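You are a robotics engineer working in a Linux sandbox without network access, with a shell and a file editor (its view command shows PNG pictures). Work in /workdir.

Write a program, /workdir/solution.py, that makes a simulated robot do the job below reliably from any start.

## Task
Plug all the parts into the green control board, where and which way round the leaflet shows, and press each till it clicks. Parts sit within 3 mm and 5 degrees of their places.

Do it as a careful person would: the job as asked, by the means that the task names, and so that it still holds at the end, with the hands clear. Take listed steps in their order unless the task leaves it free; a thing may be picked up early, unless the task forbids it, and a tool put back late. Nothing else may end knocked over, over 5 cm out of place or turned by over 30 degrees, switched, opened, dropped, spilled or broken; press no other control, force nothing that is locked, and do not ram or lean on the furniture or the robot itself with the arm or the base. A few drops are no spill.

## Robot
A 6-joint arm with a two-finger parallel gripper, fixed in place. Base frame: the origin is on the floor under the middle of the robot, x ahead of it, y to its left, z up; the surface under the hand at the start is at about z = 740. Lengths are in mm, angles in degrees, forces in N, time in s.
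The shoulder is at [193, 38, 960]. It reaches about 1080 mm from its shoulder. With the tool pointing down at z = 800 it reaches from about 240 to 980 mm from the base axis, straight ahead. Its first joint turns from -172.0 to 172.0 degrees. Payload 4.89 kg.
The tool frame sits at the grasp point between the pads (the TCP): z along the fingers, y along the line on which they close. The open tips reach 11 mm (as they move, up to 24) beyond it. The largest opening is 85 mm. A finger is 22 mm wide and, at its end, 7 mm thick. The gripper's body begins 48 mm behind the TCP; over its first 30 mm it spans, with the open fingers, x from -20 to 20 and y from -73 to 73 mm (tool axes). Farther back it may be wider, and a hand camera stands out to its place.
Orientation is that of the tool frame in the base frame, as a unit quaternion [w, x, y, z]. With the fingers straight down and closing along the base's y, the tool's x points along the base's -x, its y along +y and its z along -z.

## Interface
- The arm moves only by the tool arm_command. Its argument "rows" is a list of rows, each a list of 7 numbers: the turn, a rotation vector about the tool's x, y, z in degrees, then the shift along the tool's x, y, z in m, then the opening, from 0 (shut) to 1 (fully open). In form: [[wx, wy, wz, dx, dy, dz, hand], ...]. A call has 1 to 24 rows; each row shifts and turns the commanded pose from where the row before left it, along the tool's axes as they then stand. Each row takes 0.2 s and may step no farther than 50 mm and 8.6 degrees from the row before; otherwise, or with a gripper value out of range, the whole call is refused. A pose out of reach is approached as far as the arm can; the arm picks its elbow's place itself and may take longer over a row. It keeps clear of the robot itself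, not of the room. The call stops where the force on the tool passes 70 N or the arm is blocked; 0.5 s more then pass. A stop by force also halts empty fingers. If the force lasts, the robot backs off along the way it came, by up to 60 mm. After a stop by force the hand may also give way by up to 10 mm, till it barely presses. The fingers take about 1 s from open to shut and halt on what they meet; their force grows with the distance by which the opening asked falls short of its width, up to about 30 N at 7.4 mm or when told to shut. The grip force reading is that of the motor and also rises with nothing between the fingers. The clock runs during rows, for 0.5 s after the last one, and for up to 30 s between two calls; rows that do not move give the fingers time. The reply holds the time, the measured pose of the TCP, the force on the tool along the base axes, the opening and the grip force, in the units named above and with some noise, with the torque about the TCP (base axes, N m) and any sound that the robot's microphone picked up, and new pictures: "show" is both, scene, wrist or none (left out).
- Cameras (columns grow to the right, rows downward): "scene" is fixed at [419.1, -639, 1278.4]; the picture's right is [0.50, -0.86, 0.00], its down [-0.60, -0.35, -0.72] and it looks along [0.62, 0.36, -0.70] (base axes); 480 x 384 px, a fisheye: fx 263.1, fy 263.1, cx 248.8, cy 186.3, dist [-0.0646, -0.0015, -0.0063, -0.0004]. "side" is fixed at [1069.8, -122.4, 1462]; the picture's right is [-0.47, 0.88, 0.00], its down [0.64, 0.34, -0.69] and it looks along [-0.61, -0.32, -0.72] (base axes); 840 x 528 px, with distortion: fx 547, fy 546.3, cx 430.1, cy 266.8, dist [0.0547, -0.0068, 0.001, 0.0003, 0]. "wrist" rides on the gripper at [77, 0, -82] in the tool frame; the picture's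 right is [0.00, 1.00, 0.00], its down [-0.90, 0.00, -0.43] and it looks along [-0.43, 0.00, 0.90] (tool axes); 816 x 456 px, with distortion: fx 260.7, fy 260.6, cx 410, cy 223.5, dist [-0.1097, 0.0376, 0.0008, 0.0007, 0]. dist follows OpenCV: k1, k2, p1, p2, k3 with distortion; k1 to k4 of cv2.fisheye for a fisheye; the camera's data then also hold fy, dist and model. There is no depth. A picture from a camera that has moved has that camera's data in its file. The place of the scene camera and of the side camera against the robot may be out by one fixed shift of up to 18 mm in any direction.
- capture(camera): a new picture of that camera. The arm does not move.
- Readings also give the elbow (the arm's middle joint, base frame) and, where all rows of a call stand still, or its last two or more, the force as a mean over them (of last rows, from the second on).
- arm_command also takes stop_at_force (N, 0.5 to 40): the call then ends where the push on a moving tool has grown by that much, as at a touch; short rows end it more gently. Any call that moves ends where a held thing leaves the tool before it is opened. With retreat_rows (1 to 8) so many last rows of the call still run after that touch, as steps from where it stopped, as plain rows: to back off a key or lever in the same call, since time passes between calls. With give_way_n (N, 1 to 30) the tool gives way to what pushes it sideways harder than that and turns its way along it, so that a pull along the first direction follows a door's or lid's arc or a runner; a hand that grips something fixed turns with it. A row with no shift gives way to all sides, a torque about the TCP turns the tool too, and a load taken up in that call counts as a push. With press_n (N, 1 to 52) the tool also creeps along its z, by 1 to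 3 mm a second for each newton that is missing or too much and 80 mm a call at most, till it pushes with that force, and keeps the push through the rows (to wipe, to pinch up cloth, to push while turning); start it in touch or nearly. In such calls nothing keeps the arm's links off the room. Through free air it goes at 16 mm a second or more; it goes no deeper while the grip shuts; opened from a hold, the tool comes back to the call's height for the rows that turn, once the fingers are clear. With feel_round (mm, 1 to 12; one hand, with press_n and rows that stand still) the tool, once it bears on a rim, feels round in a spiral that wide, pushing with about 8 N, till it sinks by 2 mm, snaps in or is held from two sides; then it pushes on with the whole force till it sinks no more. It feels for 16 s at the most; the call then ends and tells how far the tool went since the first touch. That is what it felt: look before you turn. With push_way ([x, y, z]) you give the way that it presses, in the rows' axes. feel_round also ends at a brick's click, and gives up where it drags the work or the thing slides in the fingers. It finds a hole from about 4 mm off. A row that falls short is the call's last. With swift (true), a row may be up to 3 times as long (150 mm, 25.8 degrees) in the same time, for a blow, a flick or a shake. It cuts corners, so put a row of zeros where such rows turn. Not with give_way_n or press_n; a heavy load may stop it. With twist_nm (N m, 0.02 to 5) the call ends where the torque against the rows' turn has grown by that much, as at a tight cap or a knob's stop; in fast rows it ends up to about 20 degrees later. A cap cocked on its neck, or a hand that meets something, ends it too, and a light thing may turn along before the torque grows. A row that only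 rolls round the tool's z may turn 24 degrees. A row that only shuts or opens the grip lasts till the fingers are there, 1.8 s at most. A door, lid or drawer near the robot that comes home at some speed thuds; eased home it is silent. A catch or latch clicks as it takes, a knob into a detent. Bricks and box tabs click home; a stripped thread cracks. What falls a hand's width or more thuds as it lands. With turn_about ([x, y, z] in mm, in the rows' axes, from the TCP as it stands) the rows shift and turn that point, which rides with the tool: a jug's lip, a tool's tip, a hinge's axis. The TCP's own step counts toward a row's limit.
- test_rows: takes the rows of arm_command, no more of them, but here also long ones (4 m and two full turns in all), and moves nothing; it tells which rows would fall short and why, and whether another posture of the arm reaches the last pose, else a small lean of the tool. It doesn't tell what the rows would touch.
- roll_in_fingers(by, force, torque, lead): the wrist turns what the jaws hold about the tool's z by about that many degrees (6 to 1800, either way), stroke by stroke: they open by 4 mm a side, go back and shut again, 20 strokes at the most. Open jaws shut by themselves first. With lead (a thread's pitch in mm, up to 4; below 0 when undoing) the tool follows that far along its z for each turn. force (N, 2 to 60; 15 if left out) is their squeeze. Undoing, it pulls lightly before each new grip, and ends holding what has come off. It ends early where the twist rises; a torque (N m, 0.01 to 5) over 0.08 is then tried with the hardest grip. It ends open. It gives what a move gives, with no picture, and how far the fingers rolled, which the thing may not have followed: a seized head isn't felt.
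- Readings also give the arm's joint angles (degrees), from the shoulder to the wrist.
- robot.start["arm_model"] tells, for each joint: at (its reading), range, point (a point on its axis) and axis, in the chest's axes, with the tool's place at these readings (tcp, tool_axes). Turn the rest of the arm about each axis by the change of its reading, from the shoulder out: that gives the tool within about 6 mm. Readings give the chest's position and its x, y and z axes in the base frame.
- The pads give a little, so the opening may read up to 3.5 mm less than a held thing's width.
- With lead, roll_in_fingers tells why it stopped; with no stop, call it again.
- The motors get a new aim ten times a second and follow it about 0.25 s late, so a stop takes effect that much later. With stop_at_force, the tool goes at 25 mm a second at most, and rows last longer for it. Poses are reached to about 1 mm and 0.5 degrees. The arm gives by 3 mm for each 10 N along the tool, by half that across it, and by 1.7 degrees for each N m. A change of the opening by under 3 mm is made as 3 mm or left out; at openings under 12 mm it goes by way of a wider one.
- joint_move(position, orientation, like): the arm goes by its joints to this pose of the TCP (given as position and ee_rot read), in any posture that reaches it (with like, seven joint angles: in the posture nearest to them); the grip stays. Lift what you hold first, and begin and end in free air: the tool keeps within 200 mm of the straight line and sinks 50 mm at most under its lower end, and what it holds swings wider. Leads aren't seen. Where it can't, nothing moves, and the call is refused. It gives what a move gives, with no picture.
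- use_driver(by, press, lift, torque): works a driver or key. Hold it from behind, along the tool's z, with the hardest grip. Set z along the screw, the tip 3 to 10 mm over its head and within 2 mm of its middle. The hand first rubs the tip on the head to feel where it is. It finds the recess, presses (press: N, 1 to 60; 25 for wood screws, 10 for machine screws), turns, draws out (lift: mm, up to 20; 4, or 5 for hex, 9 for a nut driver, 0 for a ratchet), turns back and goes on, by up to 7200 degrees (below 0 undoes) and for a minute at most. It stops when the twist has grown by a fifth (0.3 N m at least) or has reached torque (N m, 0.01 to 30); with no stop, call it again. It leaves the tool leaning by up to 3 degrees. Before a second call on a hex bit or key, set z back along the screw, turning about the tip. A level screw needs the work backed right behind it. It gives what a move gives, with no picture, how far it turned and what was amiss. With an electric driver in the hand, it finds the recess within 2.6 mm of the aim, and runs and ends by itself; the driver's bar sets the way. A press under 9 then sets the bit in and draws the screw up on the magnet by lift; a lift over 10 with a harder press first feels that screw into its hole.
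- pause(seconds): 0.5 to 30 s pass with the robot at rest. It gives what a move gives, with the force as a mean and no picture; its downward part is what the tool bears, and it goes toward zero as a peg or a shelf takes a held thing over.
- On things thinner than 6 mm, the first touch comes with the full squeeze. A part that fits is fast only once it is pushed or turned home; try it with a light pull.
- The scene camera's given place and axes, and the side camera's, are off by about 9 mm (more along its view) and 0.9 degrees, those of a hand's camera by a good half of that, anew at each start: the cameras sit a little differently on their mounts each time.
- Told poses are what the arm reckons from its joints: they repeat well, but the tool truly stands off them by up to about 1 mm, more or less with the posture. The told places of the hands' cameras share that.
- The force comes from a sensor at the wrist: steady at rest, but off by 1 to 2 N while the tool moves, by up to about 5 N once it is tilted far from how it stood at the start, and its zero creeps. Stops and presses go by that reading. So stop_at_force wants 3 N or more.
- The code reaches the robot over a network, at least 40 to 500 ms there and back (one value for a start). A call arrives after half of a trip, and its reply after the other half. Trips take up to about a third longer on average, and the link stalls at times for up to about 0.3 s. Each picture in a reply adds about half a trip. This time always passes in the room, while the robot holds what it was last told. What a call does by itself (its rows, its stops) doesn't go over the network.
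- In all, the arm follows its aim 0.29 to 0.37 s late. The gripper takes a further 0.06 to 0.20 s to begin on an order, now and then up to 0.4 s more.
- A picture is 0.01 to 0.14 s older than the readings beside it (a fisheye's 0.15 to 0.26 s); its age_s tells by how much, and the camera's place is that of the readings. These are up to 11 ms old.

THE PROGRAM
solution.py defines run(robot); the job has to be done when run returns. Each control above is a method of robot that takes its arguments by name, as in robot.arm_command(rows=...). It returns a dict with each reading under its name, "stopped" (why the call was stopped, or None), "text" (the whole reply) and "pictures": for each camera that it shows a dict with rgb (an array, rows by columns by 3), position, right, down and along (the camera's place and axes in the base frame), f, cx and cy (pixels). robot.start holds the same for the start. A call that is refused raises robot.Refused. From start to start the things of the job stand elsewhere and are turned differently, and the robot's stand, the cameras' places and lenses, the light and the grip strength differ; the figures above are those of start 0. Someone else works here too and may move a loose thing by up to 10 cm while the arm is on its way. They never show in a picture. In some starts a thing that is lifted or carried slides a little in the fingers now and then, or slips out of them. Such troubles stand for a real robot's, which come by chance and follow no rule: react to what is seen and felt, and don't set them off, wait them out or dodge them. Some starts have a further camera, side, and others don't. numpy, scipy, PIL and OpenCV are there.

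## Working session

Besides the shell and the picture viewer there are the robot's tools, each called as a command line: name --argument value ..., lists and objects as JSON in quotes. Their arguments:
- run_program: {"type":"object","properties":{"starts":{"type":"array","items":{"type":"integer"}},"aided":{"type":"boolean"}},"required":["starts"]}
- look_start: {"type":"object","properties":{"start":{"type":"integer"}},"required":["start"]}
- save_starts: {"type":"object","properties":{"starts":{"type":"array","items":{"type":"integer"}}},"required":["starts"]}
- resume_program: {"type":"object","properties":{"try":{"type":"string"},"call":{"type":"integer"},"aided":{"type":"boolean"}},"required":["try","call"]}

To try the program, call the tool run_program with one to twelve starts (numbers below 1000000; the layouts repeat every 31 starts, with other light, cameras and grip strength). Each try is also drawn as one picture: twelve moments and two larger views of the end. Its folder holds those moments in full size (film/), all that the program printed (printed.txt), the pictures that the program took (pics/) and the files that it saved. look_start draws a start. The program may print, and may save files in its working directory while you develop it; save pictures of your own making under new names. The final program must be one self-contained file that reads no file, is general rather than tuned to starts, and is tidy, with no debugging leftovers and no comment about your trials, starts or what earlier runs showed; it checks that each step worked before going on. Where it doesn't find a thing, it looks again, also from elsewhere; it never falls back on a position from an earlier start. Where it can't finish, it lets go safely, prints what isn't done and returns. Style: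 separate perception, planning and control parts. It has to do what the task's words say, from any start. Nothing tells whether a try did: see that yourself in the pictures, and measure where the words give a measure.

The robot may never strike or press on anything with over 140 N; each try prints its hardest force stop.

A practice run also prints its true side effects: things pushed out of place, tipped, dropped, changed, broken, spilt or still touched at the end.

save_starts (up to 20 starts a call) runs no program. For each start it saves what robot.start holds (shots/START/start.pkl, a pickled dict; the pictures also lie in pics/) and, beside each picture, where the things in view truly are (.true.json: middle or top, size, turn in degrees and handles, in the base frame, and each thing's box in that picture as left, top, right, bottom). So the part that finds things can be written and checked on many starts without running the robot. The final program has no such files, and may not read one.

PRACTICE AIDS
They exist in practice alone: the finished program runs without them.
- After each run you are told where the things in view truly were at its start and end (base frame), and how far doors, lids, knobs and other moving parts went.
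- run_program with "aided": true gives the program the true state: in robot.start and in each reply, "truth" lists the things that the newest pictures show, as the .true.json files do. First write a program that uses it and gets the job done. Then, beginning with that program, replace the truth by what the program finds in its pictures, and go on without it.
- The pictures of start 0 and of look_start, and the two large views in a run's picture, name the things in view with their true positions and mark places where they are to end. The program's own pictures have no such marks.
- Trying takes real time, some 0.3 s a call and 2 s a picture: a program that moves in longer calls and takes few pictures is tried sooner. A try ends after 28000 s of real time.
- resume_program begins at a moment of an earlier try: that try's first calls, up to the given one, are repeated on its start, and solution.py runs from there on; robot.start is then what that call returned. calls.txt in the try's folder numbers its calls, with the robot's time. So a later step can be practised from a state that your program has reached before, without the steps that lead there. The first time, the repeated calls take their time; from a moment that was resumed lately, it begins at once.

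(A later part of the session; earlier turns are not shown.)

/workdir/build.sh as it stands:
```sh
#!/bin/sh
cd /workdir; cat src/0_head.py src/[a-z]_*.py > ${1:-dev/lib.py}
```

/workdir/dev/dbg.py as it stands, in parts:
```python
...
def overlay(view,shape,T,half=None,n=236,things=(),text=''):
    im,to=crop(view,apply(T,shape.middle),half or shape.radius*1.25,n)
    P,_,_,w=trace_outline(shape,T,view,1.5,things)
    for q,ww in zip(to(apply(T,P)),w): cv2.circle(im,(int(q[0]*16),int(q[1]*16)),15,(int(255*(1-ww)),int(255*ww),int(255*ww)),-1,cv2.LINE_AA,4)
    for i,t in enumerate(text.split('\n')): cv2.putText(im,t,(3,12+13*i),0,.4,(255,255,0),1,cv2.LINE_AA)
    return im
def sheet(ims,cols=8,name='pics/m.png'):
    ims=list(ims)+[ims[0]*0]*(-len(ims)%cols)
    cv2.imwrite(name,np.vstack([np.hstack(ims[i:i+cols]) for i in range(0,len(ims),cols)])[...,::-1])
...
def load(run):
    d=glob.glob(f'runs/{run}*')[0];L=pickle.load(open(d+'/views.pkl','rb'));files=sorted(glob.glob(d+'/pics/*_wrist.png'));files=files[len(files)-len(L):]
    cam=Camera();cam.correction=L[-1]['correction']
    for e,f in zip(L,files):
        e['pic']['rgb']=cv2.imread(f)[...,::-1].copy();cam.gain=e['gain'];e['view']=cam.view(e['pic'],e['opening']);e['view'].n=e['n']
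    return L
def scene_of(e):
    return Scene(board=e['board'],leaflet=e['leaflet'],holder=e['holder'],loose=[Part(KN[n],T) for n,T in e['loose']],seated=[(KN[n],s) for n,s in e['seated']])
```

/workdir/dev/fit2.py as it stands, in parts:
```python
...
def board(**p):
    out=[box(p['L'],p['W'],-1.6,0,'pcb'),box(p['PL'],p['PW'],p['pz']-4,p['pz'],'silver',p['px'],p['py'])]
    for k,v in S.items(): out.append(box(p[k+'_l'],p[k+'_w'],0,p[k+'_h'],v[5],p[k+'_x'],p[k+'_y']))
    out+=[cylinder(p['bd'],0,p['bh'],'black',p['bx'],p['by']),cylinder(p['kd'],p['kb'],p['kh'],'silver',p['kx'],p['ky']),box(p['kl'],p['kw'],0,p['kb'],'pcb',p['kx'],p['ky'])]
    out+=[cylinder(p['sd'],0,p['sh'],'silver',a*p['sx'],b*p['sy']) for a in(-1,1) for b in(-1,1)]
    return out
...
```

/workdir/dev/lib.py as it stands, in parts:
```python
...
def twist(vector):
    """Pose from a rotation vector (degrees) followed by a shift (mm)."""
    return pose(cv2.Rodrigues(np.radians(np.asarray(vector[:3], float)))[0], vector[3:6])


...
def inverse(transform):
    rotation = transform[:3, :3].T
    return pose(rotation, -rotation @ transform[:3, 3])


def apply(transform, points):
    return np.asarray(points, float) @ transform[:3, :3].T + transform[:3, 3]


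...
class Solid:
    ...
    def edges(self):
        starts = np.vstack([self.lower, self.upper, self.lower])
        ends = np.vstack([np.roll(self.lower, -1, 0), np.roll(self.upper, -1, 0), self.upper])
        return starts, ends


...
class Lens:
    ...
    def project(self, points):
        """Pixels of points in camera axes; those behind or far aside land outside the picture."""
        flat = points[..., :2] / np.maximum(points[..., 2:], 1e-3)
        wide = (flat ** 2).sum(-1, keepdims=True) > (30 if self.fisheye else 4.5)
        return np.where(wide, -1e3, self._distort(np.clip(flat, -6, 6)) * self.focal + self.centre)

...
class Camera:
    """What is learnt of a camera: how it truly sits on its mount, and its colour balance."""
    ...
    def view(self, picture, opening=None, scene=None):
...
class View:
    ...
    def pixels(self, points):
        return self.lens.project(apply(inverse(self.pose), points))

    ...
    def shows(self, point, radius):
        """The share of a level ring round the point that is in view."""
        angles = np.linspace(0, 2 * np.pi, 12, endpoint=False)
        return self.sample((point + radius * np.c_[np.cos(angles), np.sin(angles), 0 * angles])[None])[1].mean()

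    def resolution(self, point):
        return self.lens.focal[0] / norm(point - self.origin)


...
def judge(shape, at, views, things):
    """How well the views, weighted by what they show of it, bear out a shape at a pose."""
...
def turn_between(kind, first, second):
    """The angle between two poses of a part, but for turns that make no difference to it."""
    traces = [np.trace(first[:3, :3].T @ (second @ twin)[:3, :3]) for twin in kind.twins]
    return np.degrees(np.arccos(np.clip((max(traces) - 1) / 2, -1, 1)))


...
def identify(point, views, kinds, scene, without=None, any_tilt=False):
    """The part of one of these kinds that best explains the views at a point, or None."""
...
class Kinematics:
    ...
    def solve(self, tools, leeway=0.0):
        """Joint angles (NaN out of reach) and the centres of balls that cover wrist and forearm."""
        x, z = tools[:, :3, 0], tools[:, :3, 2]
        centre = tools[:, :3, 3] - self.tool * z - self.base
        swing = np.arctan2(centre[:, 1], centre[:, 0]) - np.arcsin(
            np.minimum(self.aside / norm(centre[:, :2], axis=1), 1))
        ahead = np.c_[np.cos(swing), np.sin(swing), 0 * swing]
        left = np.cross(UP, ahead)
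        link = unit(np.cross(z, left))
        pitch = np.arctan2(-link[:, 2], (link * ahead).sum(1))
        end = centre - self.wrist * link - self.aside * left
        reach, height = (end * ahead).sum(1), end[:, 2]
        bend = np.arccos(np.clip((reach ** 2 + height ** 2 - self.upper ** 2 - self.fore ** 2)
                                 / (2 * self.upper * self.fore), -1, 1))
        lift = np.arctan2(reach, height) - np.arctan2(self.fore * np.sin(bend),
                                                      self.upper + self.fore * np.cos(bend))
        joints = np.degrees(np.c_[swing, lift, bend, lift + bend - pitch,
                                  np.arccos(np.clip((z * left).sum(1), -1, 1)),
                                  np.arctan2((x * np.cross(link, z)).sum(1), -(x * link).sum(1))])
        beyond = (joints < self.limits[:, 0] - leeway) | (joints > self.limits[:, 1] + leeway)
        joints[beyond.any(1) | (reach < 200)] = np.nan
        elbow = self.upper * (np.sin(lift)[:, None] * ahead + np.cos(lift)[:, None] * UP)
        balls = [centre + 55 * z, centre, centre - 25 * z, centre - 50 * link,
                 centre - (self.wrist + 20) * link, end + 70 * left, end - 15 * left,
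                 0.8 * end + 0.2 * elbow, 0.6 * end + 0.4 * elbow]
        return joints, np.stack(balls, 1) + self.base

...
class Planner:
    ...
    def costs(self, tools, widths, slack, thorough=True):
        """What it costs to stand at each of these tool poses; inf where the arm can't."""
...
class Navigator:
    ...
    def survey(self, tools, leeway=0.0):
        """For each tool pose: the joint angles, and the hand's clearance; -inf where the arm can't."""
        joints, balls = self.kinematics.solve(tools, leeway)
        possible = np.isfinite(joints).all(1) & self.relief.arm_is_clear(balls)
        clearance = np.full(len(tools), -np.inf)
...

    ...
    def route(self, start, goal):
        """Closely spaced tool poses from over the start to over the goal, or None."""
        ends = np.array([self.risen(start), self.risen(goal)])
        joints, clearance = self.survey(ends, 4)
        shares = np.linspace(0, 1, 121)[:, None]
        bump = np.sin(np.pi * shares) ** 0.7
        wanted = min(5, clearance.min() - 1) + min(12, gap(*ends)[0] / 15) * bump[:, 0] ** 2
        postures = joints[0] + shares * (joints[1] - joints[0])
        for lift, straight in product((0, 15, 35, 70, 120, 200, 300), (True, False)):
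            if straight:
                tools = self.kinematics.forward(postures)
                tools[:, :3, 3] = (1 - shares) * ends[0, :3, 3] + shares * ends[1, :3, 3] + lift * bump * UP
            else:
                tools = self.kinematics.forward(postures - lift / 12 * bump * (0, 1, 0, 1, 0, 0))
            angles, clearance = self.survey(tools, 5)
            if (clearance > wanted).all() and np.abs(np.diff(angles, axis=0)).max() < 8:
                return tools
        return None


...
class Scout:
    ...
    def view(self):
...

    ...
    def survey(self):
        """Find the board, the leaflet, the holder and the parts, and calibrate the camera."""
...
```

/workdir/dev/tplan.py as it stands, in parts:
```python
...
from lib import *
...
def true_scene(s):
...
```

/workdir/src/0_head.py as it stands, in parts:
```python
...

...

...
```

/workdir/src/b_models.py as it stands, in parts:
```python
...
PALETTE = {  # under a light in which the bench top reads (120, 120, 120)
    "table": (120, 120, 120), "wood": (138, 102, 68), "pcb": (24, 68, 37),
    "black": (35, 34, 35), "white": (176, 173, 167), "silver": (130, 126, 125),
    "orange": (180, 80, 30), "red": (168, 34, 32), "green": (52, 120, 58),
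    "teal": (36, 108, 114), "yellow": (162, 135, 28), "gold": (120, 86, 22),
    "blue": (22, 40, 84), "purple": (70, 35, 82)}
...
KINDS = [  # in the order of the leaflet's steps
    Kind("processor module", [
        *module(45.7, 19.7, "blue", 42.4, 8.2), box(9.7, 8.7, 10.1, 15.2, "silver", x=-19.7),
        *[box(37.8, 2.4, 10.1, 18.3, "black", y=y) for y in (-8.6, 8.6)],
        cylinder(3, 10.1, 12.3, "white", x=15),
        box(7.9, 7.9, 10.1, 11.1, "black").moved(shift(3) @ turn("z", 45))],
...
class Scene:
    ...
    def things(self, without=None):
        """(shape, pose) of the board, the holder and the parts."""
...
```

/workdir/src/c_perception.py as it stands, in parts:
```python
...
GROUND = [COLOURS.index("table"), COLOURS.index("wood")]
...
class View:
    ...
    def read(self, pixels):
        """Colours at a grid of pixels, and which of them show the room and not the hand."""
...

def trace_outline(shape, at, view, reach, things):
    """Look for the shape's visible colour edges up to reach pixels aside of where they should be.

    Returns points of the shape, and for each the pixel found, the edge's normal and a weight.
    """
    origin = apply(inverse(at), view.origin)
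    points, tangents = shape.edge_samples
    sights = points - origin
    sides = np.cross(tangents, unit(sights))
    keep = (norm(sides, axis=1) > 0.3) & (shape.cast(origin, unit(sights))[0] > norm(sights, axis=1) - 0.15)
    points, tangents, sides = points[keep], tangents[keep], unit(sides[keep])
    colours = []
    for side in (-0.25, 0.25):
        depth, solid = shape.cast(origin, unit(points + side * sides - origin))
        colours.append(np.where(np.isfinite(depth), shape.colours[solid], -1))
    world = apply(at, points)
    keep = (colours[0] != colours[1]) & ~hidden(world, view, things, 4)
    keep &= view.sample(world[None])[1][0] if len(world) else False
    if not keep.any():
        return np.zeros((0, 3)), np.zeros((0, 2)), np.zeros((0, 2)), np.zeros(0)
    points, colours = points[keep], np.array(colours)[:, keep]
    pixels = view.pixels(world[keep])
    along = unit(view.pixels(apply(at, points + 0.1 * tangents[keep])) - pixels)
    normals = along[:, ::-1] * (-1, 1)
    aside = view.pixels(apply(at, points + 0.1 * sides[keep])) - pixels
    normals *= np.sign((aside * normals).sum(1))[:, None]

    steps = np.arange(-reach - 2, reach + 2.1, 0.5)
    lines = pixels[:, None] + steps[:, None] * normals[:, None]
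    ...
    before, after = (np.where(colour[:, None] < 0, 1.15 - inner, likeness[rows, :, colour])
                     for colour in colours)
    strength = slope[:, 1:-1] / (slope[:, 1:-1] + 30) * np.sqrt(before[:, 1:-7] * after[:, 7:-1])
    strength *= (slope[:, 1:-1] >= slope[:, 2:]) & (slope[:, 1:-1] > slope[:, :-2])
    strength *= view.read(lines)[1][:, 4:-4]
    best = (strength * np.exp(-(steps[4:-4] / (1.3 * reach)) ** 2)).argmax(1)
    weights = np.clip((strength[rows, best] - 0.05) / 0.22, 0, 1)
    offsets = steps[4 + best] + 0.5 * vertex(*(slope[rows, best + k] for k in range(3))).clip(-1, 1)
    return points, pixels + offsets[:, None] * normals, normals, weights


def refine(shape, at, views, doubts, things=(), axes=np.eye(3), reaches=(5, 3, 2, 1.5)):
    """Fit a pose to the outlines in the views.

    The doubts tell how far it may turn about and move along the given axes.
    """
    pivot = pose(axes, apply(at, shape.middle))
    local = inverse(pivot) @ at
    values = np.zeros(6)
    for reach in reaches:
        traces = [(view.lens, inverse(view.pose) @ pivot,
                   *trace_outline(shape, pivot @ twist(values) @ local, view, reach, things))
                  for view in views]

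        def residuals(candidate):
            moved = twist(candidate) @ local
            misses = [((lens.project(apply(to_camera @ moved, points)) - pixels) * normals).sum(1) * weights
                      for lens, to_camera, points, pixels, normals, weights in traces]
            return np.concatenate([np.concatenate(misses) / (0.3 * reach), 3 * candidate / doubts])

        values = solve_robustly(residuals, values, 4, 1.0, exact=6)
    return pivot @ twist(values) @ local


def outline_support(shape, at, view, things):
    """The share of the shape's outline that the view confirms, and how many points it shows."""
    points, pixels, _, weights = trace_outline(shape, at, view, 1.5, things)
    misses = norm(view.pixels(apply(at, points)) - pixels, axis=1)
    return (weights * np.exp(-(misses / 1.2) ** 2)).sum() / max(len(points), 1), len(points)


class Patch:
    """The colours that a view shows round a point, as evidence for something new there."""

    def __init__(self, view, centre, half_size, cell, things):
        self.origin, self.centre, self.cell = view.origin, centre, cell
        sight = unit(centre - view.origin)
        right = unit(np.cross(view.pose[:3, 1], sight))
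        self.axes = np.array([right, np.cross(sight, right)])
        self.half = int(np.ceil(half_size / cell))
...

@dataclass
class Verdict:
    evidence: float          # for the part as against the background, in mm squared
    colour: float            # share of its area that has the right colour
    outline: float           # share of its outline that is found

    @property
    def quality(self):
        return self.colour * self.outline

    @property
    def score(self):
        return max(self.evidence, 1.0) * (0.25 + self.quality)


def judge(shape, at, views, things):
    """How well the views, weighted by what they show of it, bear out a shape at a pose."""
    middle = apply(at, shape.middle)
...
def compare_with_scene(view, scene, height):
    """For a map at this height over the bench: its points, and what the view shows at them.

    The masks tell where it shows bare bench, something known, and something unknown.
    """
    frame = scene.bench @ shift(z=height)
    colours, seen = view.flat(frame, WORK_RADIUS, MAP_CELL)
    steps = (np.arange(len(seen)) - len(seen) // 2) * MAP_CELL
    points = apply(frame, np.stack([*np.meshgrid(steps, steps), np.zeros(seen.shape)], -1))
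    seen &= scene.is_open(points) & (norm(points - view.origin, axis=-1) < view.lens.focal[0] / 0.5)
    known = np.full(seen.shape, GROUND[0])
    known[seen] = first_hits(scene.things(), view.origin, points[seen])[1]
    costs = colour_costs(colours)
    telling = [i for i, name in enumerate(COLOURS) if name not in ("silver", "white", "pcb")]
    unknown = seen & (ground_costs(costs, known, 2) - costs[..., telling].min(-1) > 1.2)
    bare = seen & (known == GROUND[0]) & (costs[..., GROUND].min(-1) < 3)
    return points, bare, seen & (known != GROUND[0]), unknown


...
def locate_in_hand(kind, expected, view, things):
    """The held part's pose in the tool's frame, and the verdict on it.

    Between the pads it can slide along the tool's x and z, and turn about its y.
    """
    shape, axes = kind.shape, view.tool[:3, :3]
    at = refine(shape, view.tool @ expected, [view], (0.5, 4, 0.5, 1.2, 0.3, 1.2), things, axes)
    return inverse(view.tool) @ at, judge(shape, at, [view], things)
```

View /workdir/pics/m.png

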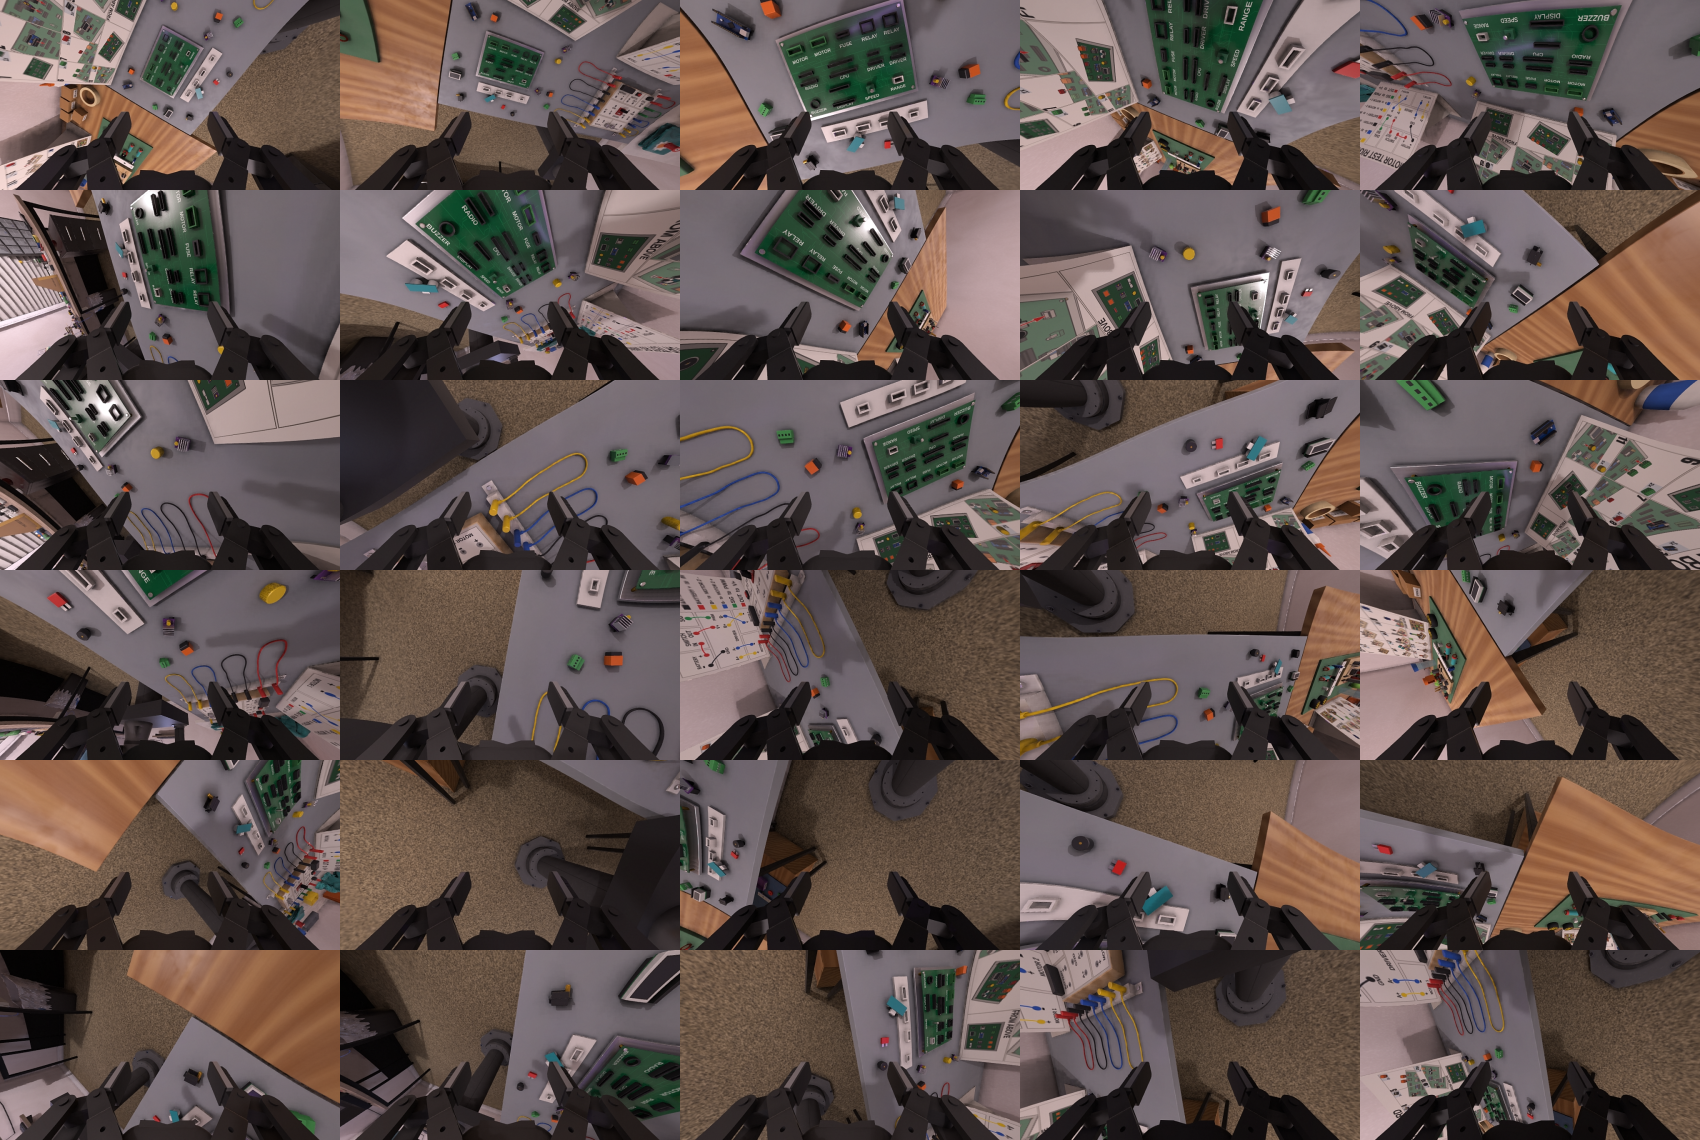

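```bash
cd /workdir; python3 - <<'E'
import sys;sys.path.insert(0,'/workdir/dev')
from dbg import *
ims=[]
for s in range(31):
    st=pickle.load(open(f'shots/{s}/start.pkl','rb'));P=st['pictures'];sc,_=true_scene(s)
    print(s,np.round(P['scene']['position']),np.round(P['side']['position']),'scene-board',np.round(np.array(P['scene']['position'])-sc.board[:3,3]),'side-board',np.round(np.array(P['side']['position'])-sc.board[:3,3]))
    for a,b in (('side','scene'),('scene','side')):
        v=Camera().view(P[a],None);q=v.pixels(np.array(P[b]['position']))
        if (q>0).all() and (q<v.lens.size).all():
            im=P[a]['rgb'].copy();cv2.circle(im,np.int32(q),25,(255,0,0),1);ims.append(cv2.resize(im,(560,352)));print('   ',a,'sees',b)
for run in ('010_start1','010_start2'):
  st=pickle.load(open(f'shots/{run[-1]}/start.pkl','rb'))
  for e in load(run):
    for b in ('scene','side'):
        c=np.array(st['pictures'][b]['position']);v=e['view']
        if v.shows(c,1)>.9: im=e['pic']['rgb'].copy();cv2.circle(im,np.int32(v.pixels(c)),25,(255,0,0),1);ims.append(cv2.resize(im,(560,352)));print('   wrist sees',b)
if ims: sheet(ims[:9],3)
print(len(ims))
E
```

```text
0 [ 419. -639. 1278.] [1070. -122. 1462.] scene-board [-237. -122.  520.] side-board [414. 395. 704.]
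1 [  58. -518. 1436.] [1229. -312. 1386.] scene-board [-542.  -26.  678.] side-board [629. 180. 628.]
2 [ 396. -473. 1285.] [ 637. -402. 1367.] scene-board [-209. -781.  527.] side-board [  32. -710.  609.]
3 [  60. -621. 1303.] [ 138. 1266. 1381.] scene-board [ -386. -1261.   545.] side-board [-308.  626.  623.]
    scene sees side
4 [  62. -652. 1432.] [1087.    6. 1439.] scene-board [-528. -156.  674.] side-board [497. 502. 681.]
5 [ 239. -635. 1441.] [1282. -312. 1355.] scene-board [-451. -101.  683.] side-board [592. 222. 597.]
    scene sees side
6 [ 403. -510. 1431.] [-226. -320. 1338.] scene-board [-85.  64. 673.] side-board [-714.  254.  580.]
7 [  68.  627. 1450.] [1170.  -43. 1468.] scene-board [-585. 1118.  692.] side-board [517. 448. 710.]
    scene sees side
8 [ 426. -484. 1292.] [ 268. -192. 1560.] scene-board [-352.   -2.  534.] side-board [-510.  290.  802.]
    side sees scene
9 [ 399. -495. 1270.] [1218. -192. 1337.] scene-board [-239.    3.  512.] side-board [580. 306. 579.]
10 [ 399. -480. 1438.] [-211. 1088. 1304.] scene-board [  -65. -1153.   680.] side-board [-675.  415.  546.]
11 [ 239.  493. 1437.] [1124.   89. 1373.] scene-board [-501. 1063.  679.] side-board [384. 659. 615.]
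12 [ 420. -649. 1436.] [1183. -116. 1426.] scene-board [-207. -167.  678.] side-board [556. 366. 668.]
13 [ 383.  504. 1274.] [-106. 1154. 1859.] scene-board [ -76. -161.  516.] side-board [-565.  489. 1101.]
    side sees scene
14 [ 402.  473. 1285.] [1475. -162. 1648.] scene-board [-288. 1069.  527.] side-board [785. 434. 890.]
    scene sees side
15 [  79.  639. 1299.] [1143. -115. 1540.] scene-board [-681. 1121.  541.] side-board [383. 367. 782.]
    scene sees side
16 [ 390.  632. 1277.] [1264. -110. 1316.] scene-board [-300. 1128.  519.] side-board [574. 386. 558.]
17 [ 244.  493. 1442.] [1278. -125. 1742.] scene-board [-296. 1086.  684.] side-board [738. 468. 984.]
18 [ 427. -490. 1290.] [1242.  119. 1313.] scene-board [-311.   13.  532.] side-board [504. 622. 555.]
    scene sees side
19 [  50. -661. 1271.] [ 959.  -85. 1320.] scene-board [-432. -116.  513.] side-board [477. 460. 562.]
20 [  48.  477. 1280.] [ 287. -677. 1444.] scene-board [-698.  587.  522.] side-board [-459. -567.  686.]
21 [  76. -659. 1285.] [1156. -170. 1567.] scene-board [-648. -179.  527.] side-board [432. 310. 809.]
    scene sees side
22 [ 234. -485. 1437.] [ 228. 1324. 1331.] scene-board [ -212. -1125.   679.] side-board [-218.  684.  573.]
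    scene sees side
23 [  80.  644. 1455.] [1282. -277. 1462.] scene-board [-672. 1171.  697.] side-board [530. 250. 704.]
    scene sees side
24 [ 243. -648. 1279.] [1129.  164. 1745.] scene-board [-391. -118.  521.] side-board [495. 694. 987.]
25 [  51. -637. 1432.] [  33. -227. 1462.] scene-board [-532. -145.  674.] side-board [-550.  265.  704.]
26 [ 239. -488. 1278.] [  -7. 1009. 1539.] scene-board [ -236. -1077.   520.] side-board [-482.  420.  781.]
27 [ 216.  470. 1461.] [1440. -110. 1453.] scene-board [-556.  980.  703.] side-board [668. 401. 695.]
28 [ 239.  648. 1275.] [ 143. 1111. 1480.] scene-board [-203.   19.  517.] side-board [-299.  482.  722.]
    side sees scene
29 [  74. -513. 1294.] [1174. -250. 1410.] scene-board [-566.   83.  536.] side-board [534. 346. 652.]
    scene sees side
30 [ 419. -643. 1277.] [1077. -222. 1484.] scene-board [-171.  -47.  519.] side-board [487. 374. 726.]
13
```

View /workdir/runs/010_start1/film.png

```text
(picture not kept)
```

View /workdir/pics/m.png

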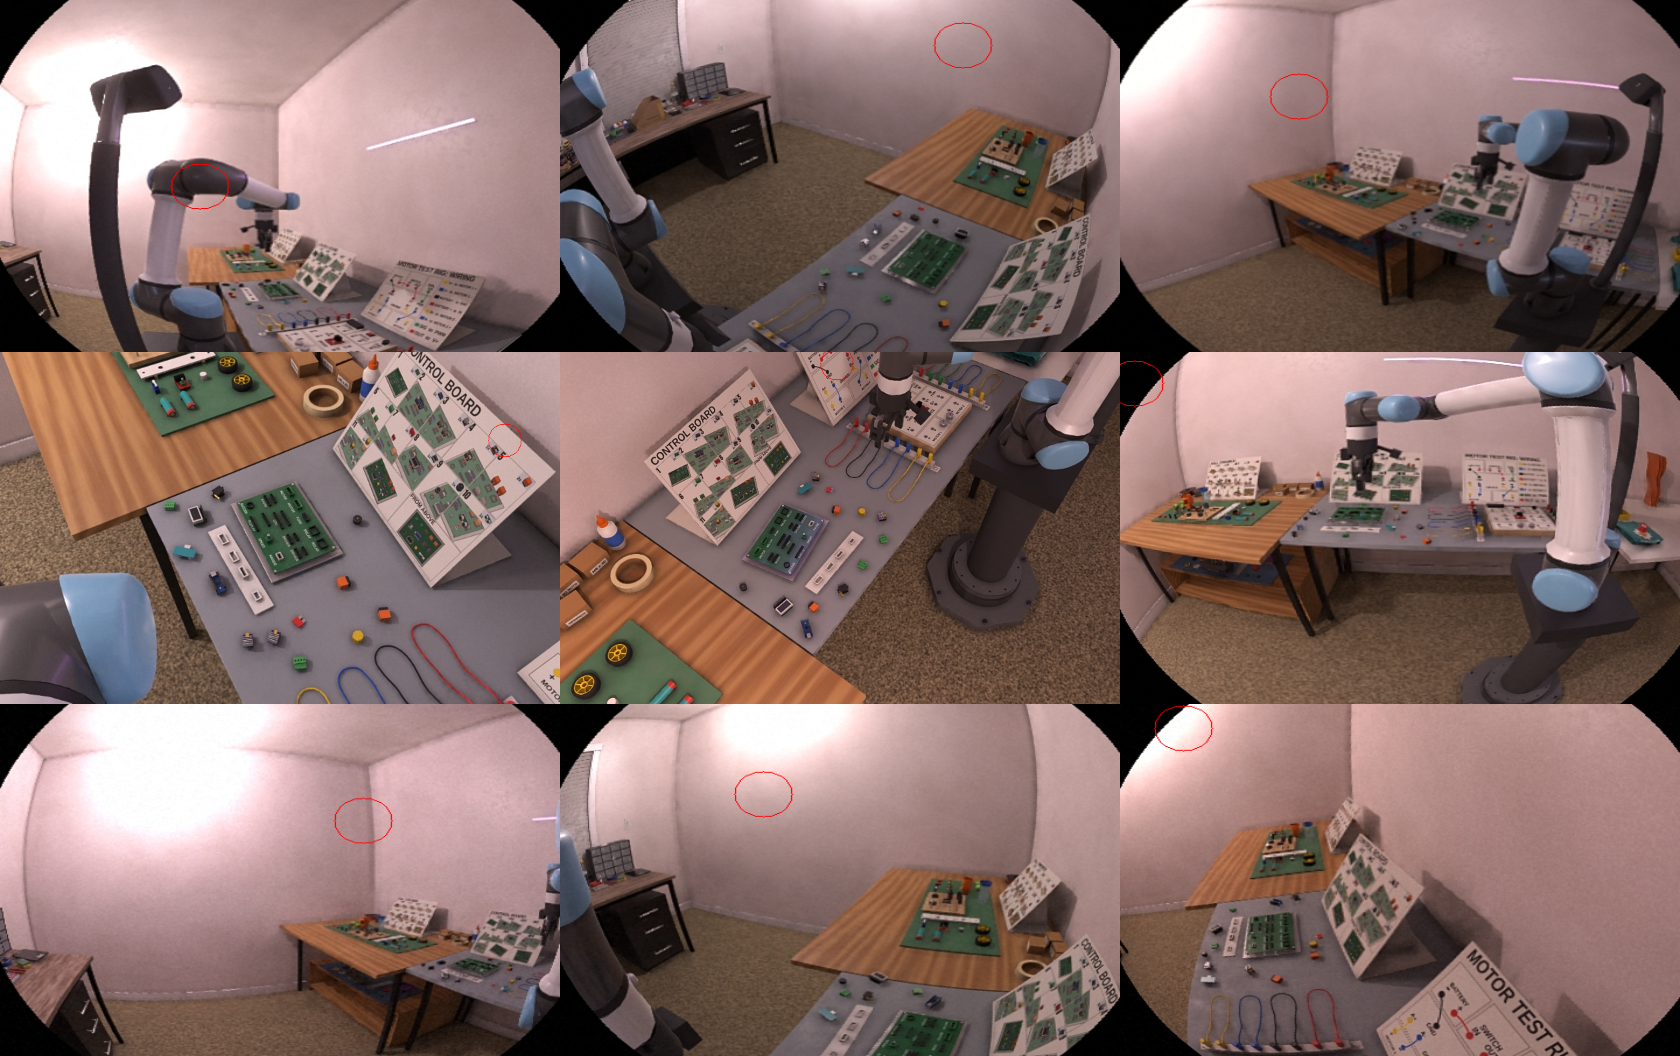

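```bash
cd /workdir; cat > dev/t8.py <<'E'
from dbg import *
ims=[]
for run,s in (('010_start1',1),('010_start2',2)):
    L=load(run);V=[e['view'] for e in L];sc=scene_of(L[-1]);sc.loose=[];tr,_=true_scene(s)
    for p in tr.loose:
        part=identify(p.middle,V,KINDS,sc)
        if part is None: print(p.kind.name,'None');continue
        v=part.verdict;print(f'{p.kind.name:17} -> {part.kind.name:17} ev {v.evidence:.0f} c {v.colour:.2f} o {v.outline:.2f} q {v.quality:.2f} err {norm(part.middle-p.middle):.1f} {turn_between(p.kind,p.pose,part.pose):.1f}',[round(w.resolution(p.middle),1) for w in part.views])
        if p.kind.name[:4] in('proc','moto','dist','disp') or v.quality<.4:
          for w in part.views: ims.append(overlay(w,part.kind.shape,part.pose,things=sc.things(),n=200,text=f'{part.kind.name}\nq {judge(part.kind.shape,part.pose,[w],sc.things()).quality:.2f}'))
sheet(ims,9)
E
python3 dev/t8.py
```

```text
blade fuse        -> blade fuse        ev 930 c 0.70 o 0.72 q 0.50 err 0.7 0.7 [np.float64(1.4), np.float64(1.2), np.float64(1.2)]
buzzer            -> buzzer            ev 695 c 0.76 o 0.71 q 0.54 err 0.8 4.4 [np.float64(1.6), np.float64(1.4), np.float64(1.4)]
display module    -> display module    ev 1937 c 0.68 o 0.67 q 0.46 err 0.7 0.4 [np.float64(1.3), np.float64(1.1), np.float64(0.6)]
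distance sensor   -> distance sensor   ev 2509 c 0.68 o 0.67 q 0.45 err 4.3 7.8 [np.float64(1.1), np.float64(1.2), np.float64(1.1)]
motor driver      -> motor driver      ev 602 c 0.60 o 0.52 q 0.31 err 1.0 0.1 [np.float64(1.4), np.float64(1.3), np.float64(0.9)]
motor driver      -> motor driver      ev 635 c 0.54 o 0.46 q 0.24 err 0.7 0.9 [np.float64(1.4), np.float64(1.5), np.float64(1.1)]
processor module  -> processor module  ev 2125 c 0.53 o 0.50 q 0.26 err 0.6 0.3 [np.float64(1.4), np.float64(1.3), np.float64(0.9)]
radio module      -> radio module      ev 2165 c 0.85 o 0.74 q 0.63 err 0.9 1.1 [np.float64(1.5), np.float64(1.4), np.float64(1.3)]
relay             -> relay             ev 1885 c 0.72 o 0.78 q 0.56 err 0.7 0.1 [np.float64(1.3), np.float64(1.2), np.float64(1.0)]
relay             -> relay             ev 1766 c 0.72 o 0.63 q 0.46 err 1.3 0.0 [np.float64(1.3), np.float64(1.1), np.float64(1.2)]
speed knob        -> speed knob        ev 1314 c 0.67 o 0.72 q 0.49 err 1.3 4.0 [np.float64(1.4), np.float64(1.3), np.float64(1.0)]
terminal block    -> terminal block    ev 1318 c 0.57 o 0.62 q 0.35 err 0.7 180.0 [np.float64(1.3), np.float64(1.0), np.float64(0.6)]
terminal block    -> terminal block    ev 1568 c 0.67 o 0.69 q 0.46 err 0.8 180.0 [np.float64(1.3), np.float64(1.2), np.float64(1.1)]
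blade fuse        -> blade fuse        ev 953 c 0.71 o 0.51 q 0.36 err 1.7 0.0 [np.float64(1.4), np.float64(0.6), np.float64(0.6)]
buzzer            -> buzzer            ev 878 c 0.77 o 0.68 q 0.53 err 1.7 8.8 [np.float64(1.4), np.float64(1.3), np.float64(1.1)]
display module    -> display module    ev 2476 c 0.66 o 0.65 q 0.43 err 1.4 0.2 [np.float64(1.4), np.float64(1.3), np.float64(1.1)]
distance sensor   -> distance sensor   ev 2296 c 0.59 o 0.50 q 0.30 err 4.1 6.7 [np.float64(1.1), np.float64(1.1), np.float64(0.9)]
motor driver      -> motor driver      ev 445 c 0.67 o 0.37 q 0.25 err 1.7 0.2 [np.float64(1.5), np.float64(1.2), np.float64(1.1)]
motor driver      -> motor driver      ev 462 c 0.71 o 0.41 q 0.29 err 1.9 1.1 [np.float64(1.4), np.float64(1.1), np.float64(1.0)]
processor module  -> processor module  ev 2240 c 0.54 o 0.33 q 0.18 err 1.0 0.7 [np.float64(1.4), np.float64(1.3), np.float64(1.3)]
radio module      -> radio module      ev 1889 c 0.75 o 0.59 q 0.44 err 0.7 1.5 [np.float64(1.3), np.float64(0.7), np.float64(1.0)]
relay             -> relay             ev 1588 c 0.67 o 0.56 q 0.38 err 0.9 0.4 [np.float64(1.4), np.float64(1.2), np.float64(1.1)]
relay             -> relay             ev 1602 c 0.67 o 0.53 q 0.36 err 1.1 0.7 [np.float64(1.4), np.float64(1.3), np.float64(1.3)]
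speed knob        -> speed knob        ev 1315 c 0.68 o 0.77 q 0.53 err 1.0 1.7 [np.float64(1.3), np.float64(1.3), np.float64(0.5)]
terminal block    -> terminal block    ev 1625 c 0.69 o 0.50 q 0.35 err 0.8 180.0 [np.float64(1.4), np.float64(1.2), np.float64(1.1)]
terminal block    -> terminal block    ev 1387 c 0.61 o 0.42 q 0.26 err 1.7 180.0 [np.float64(1.2), np.float64(1.0), np.float64(1.0)]
```

View /workdir/pics/m.png

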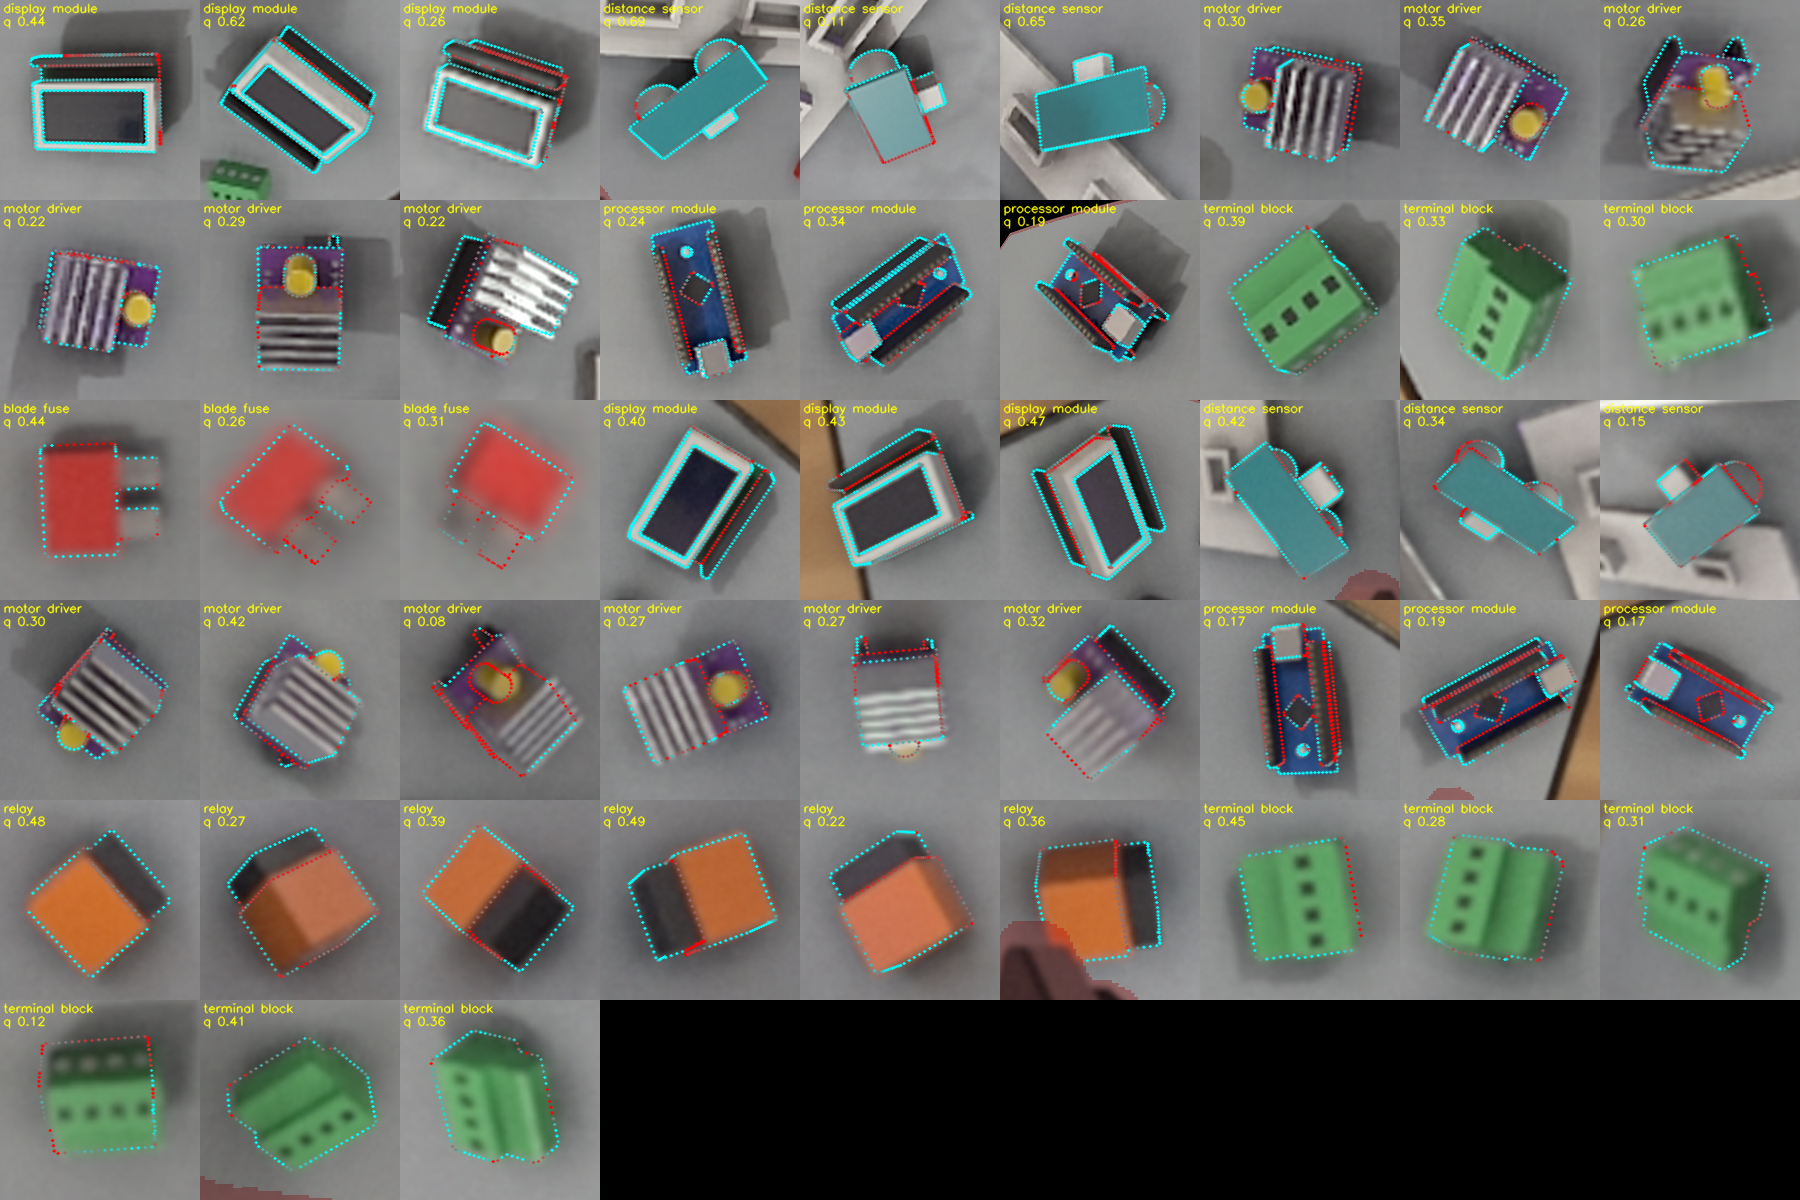

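```bash
cd /workdir && python3 - <<'E'
p='src/c_perception.py';s=open(p).read()
s=s.replace('''def trace_outline(shape, at, view, reach, things):
    """Look for the shape's visible colour edges up to reach pixels aside of where they should be.

    Returns points of the shape, and for each the pixel found, the edge's normal and a weight.
    """
''','''@dataclass
class Trace:
    """Points on a shape's edges, and what a view shows of those edges."""

    points: np.ndarray       # in the shape's frame
    pixels: np.ndarray       # where the edge was found
    normals: np.ndarray      # of the edge in the picture
    weights: np.ndarray      # how clearly it was found
    contrasts: np.ndarray    # how clearly it should show

    def misses(self, lens, shape_in_camera):
        return ((lens.project(apply(shape_in_camera, self.points)) - self.pixels) * self.normals).sum(1)


def trace_outline(shape, at, view, reach, things):
    """Look for the shape's visible colour edges up to reach pixels aside of where they should be."""
''')
s=s.replace('''        return np.zeros((0, 3)), np.zeros((0, 2)), np.zeros((0, 2)), np.zeros(0)
''','''        return Trace(*[np.zeros((0, *size)) for size in ([3], [2], [2], [], [])])
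''')
s=s.replace('''    return points, pixels + offsets[:, None] * normals, normals, weights
''','''    shades = np.array(list(PALETTE.values()))[np.maximum(colours, GROUND[0])]
    contrasts = np.clip(norm(shades[0] - shades[1], axis=1) / 110, 0.25, 1) ** 2
    return Trace(points, pixels + offsets[:, None] * normals, normals, weights, contrasts)
''')
s=s.replace('''                   *trace_outline(shape, pivot @ twist(values) @ local, view, reach, things))
''','''                   trace_outline(shape, pivot @ twist(values) @ local, view, reach, things))
''')
s=s.replace('''            misses = [((lens.project(apply(to_camera @ moved, points)) - pixels) * normals).sum(1) * weights
                      for lens, to_camera, points, pixels, normals, weights in traces]
''','''            misses = [trace.misses(lens, to_camera @ moved) * trace.weights for lens, to_camera, trace in traces]
''')
a=s.index('def outline_support(');b=s.index('class Patch:')
s=s[:a]+'''def outline_support(shape, at, view, things):
    """The share of the shape's outline that the view confirms, and how many points it shows.

    The outline may be shifted a little as a whole, as the arm knows its own place only so well.
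    """
    trace = trace_outline(shape, at, view, 2.5, things)
    misses = trace.misses(view.lens, inverse(view.pose) @ at)
    shifts = np.array(list(product(np.arange(-1.2, 1.3, 0.4), repeat=2)))
    hits = np.exp(-((misses + shifts @ trace.normals.T) / 1.1) ** 2) * np.minimum(2 * trace.weights, 1)
    return (hits @ trace.contrasts).max() / (trace.contrasts.sum() + 1e-6), len(misses)


'''+s[b:]
s=s.replace('''    """For a map at this height over the bench: its points, and what the view shows at them.

    The masks tell where it shows bare bench, something known, and something unknown.
''','''    """For a map at this height over the bench: its points, and what the view shows at them.

    The masks tell where it shows the bare bench, something known, and something unknown.
''')
s=s.replace("(costs[..., GROUND].min(-1) < 3)","(costs[..., GROUND[0]] < 2)")
s=s.replace('''(0.5, 4, 0.5, 1.2, 0.3, 1.2)''','''(0.5, 3, 0.7, 0.5, 0.6, 0.5)''')
open(p,'w').write(s)

p='dev/dbg.py';s=open(p).read()
s=s.replace("P,_,_,w=trace_outline(shape,T,view,1.5,things)","tr=trace_outline(shape,T,view,1.5,things);P,w=tr.points,tr.weights")
open(p,'w').write(s)

p='src/d_planning.py';s=open(p).read()
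s=s.replace("        joints[beyond.any(1) | (reach < 200)] = np.nan\n","""        inward = np.minimum(reach + 80, norm(tools[:, :2, 3] - self.base[:2], axis=1)) < 280 - 5 * leeway
        joints[beyond.any(1) | inward] = np.nan
""")
s=s.replace('''        joints, clearance = self.survey(ends, 4)
        shares''','''        joints, clearance = self.survey(ends, 5)
        if not np.isfinite(joints).all():
            return None
        shares''')
open(p,'w').write(s)
E
./build.sh; python3 dev/t8.py | cut -c1-90
```

```text
blade fuse        -> blade fuse        ev 930 c 0.70 o 0.85 q 0.60 err 0.7 0.7 [np.float64
buzzer            -> buzzer            ev 695 c 0.76 o 0.80 q 0.61 err 0.8 4.4 [np.float64
display module    -> display module    ev 1937 c 0.68 o 0.79 q 0.54 err 0.7 0.4 [np.float6
distance sensor   -> distance sensor   ev 2509 c 0.68 o 0.81 q 0.55 err 4.3 7.8 [np.float6
motor driver      -> motor driver      ev 602 c 0.60 o 0.68 q 0.41 err 1.0 0.1 [np.float64
motor driver      -> motor driver      ev 635 c 0.54 o 0.60 q 0.32 err 0.7 0.9 [np.float64
processor module  -> processor module  ev 2125 c 0.53 o 0.70 q 0.37 err 0.6 0.3 [np.float6
radio module      -> radio module      ev 2165 c 0.85 o 0.80 q 0.68 err 0.9 1.1 [np.float6
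relay             -> relay             ev 1885 c 0.72 o 0.91 q 0.66 err 0.7 0.1 [np.float6
relay             -> relay             ev 1766 c 0.72 o 0.79 q 0.57 err 1.3 0.0 [np.float6
speed knob        -> speed knob        ev 1314 c 0.67 o 0.80 q 0.54 err 1.3 4.0 [np.float6
terminal block    -> terminal block    ev 1318 c 0.57 o 0.76 q 0.43 err 0.7 180.0 [np.floa
terminal block    -> terminal block    ev 1568 c 0.67 o 0.77 q 0.52 err 0.8 180.0 [np.floa
blade fuse        -> blade fuse        ev 953 c 0.71 o 0.74 q 0.52 err 1.7 0.0 [np.float64
buzzer            -> buzzer            ev 878 c 0.77 o 0.75 q 0.58 err 1.7 8.8 [np.float64
display module    -> display module    ev 2476 c 0.66 o 0.82 q 0.54 err 1.4 0.2 [np.float6
distance sensor   -> distance sensor   ev 2296 c 0.59 o 0.69 q 0.41 err 4.1 6.7 [np.float6
motor driver      -> motor driver      ev 445 c 0.67 o 0.51 q 0.34 err 1.7 0.2 [np.float64
motor driver      -> motor driver      ev 462 c 0.71 o 0.55 q 0.39 err 1.9 1.1 [np.float64
processor module  -> processor module  ev 2240 c 0.54 o 0.59 q 0.32 err 1.0 0.7 [np.float6
radio module      -> radio module      ev 1889 c 0.75 o 0.73 q 0.55 err 0.7 1.5 [np.float6
relay             -> relay             ev 1588 c 0.67 o 0.72 q 0.48 err 0.9 0.4 [np.float6
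relay             -> relay             ev 1602 c 0.67 o 0.71 q 0.48 err 1.1 0.7 [np.float6
speed knob        -> speed knob        ev 1315 c 0.68 o 0.86 q 0.59 err 1.0 1.7 [np.float6
terminal block    -> terminal block    ev 1625 c 0.69 o 0.72 q 0.50 err 0.8 180.0 [np.floa
terminal block    -> terminal block    ev 1387 c 0.61 o 0.72 q 0.44 err 1.7 180.0 [np.floa
```

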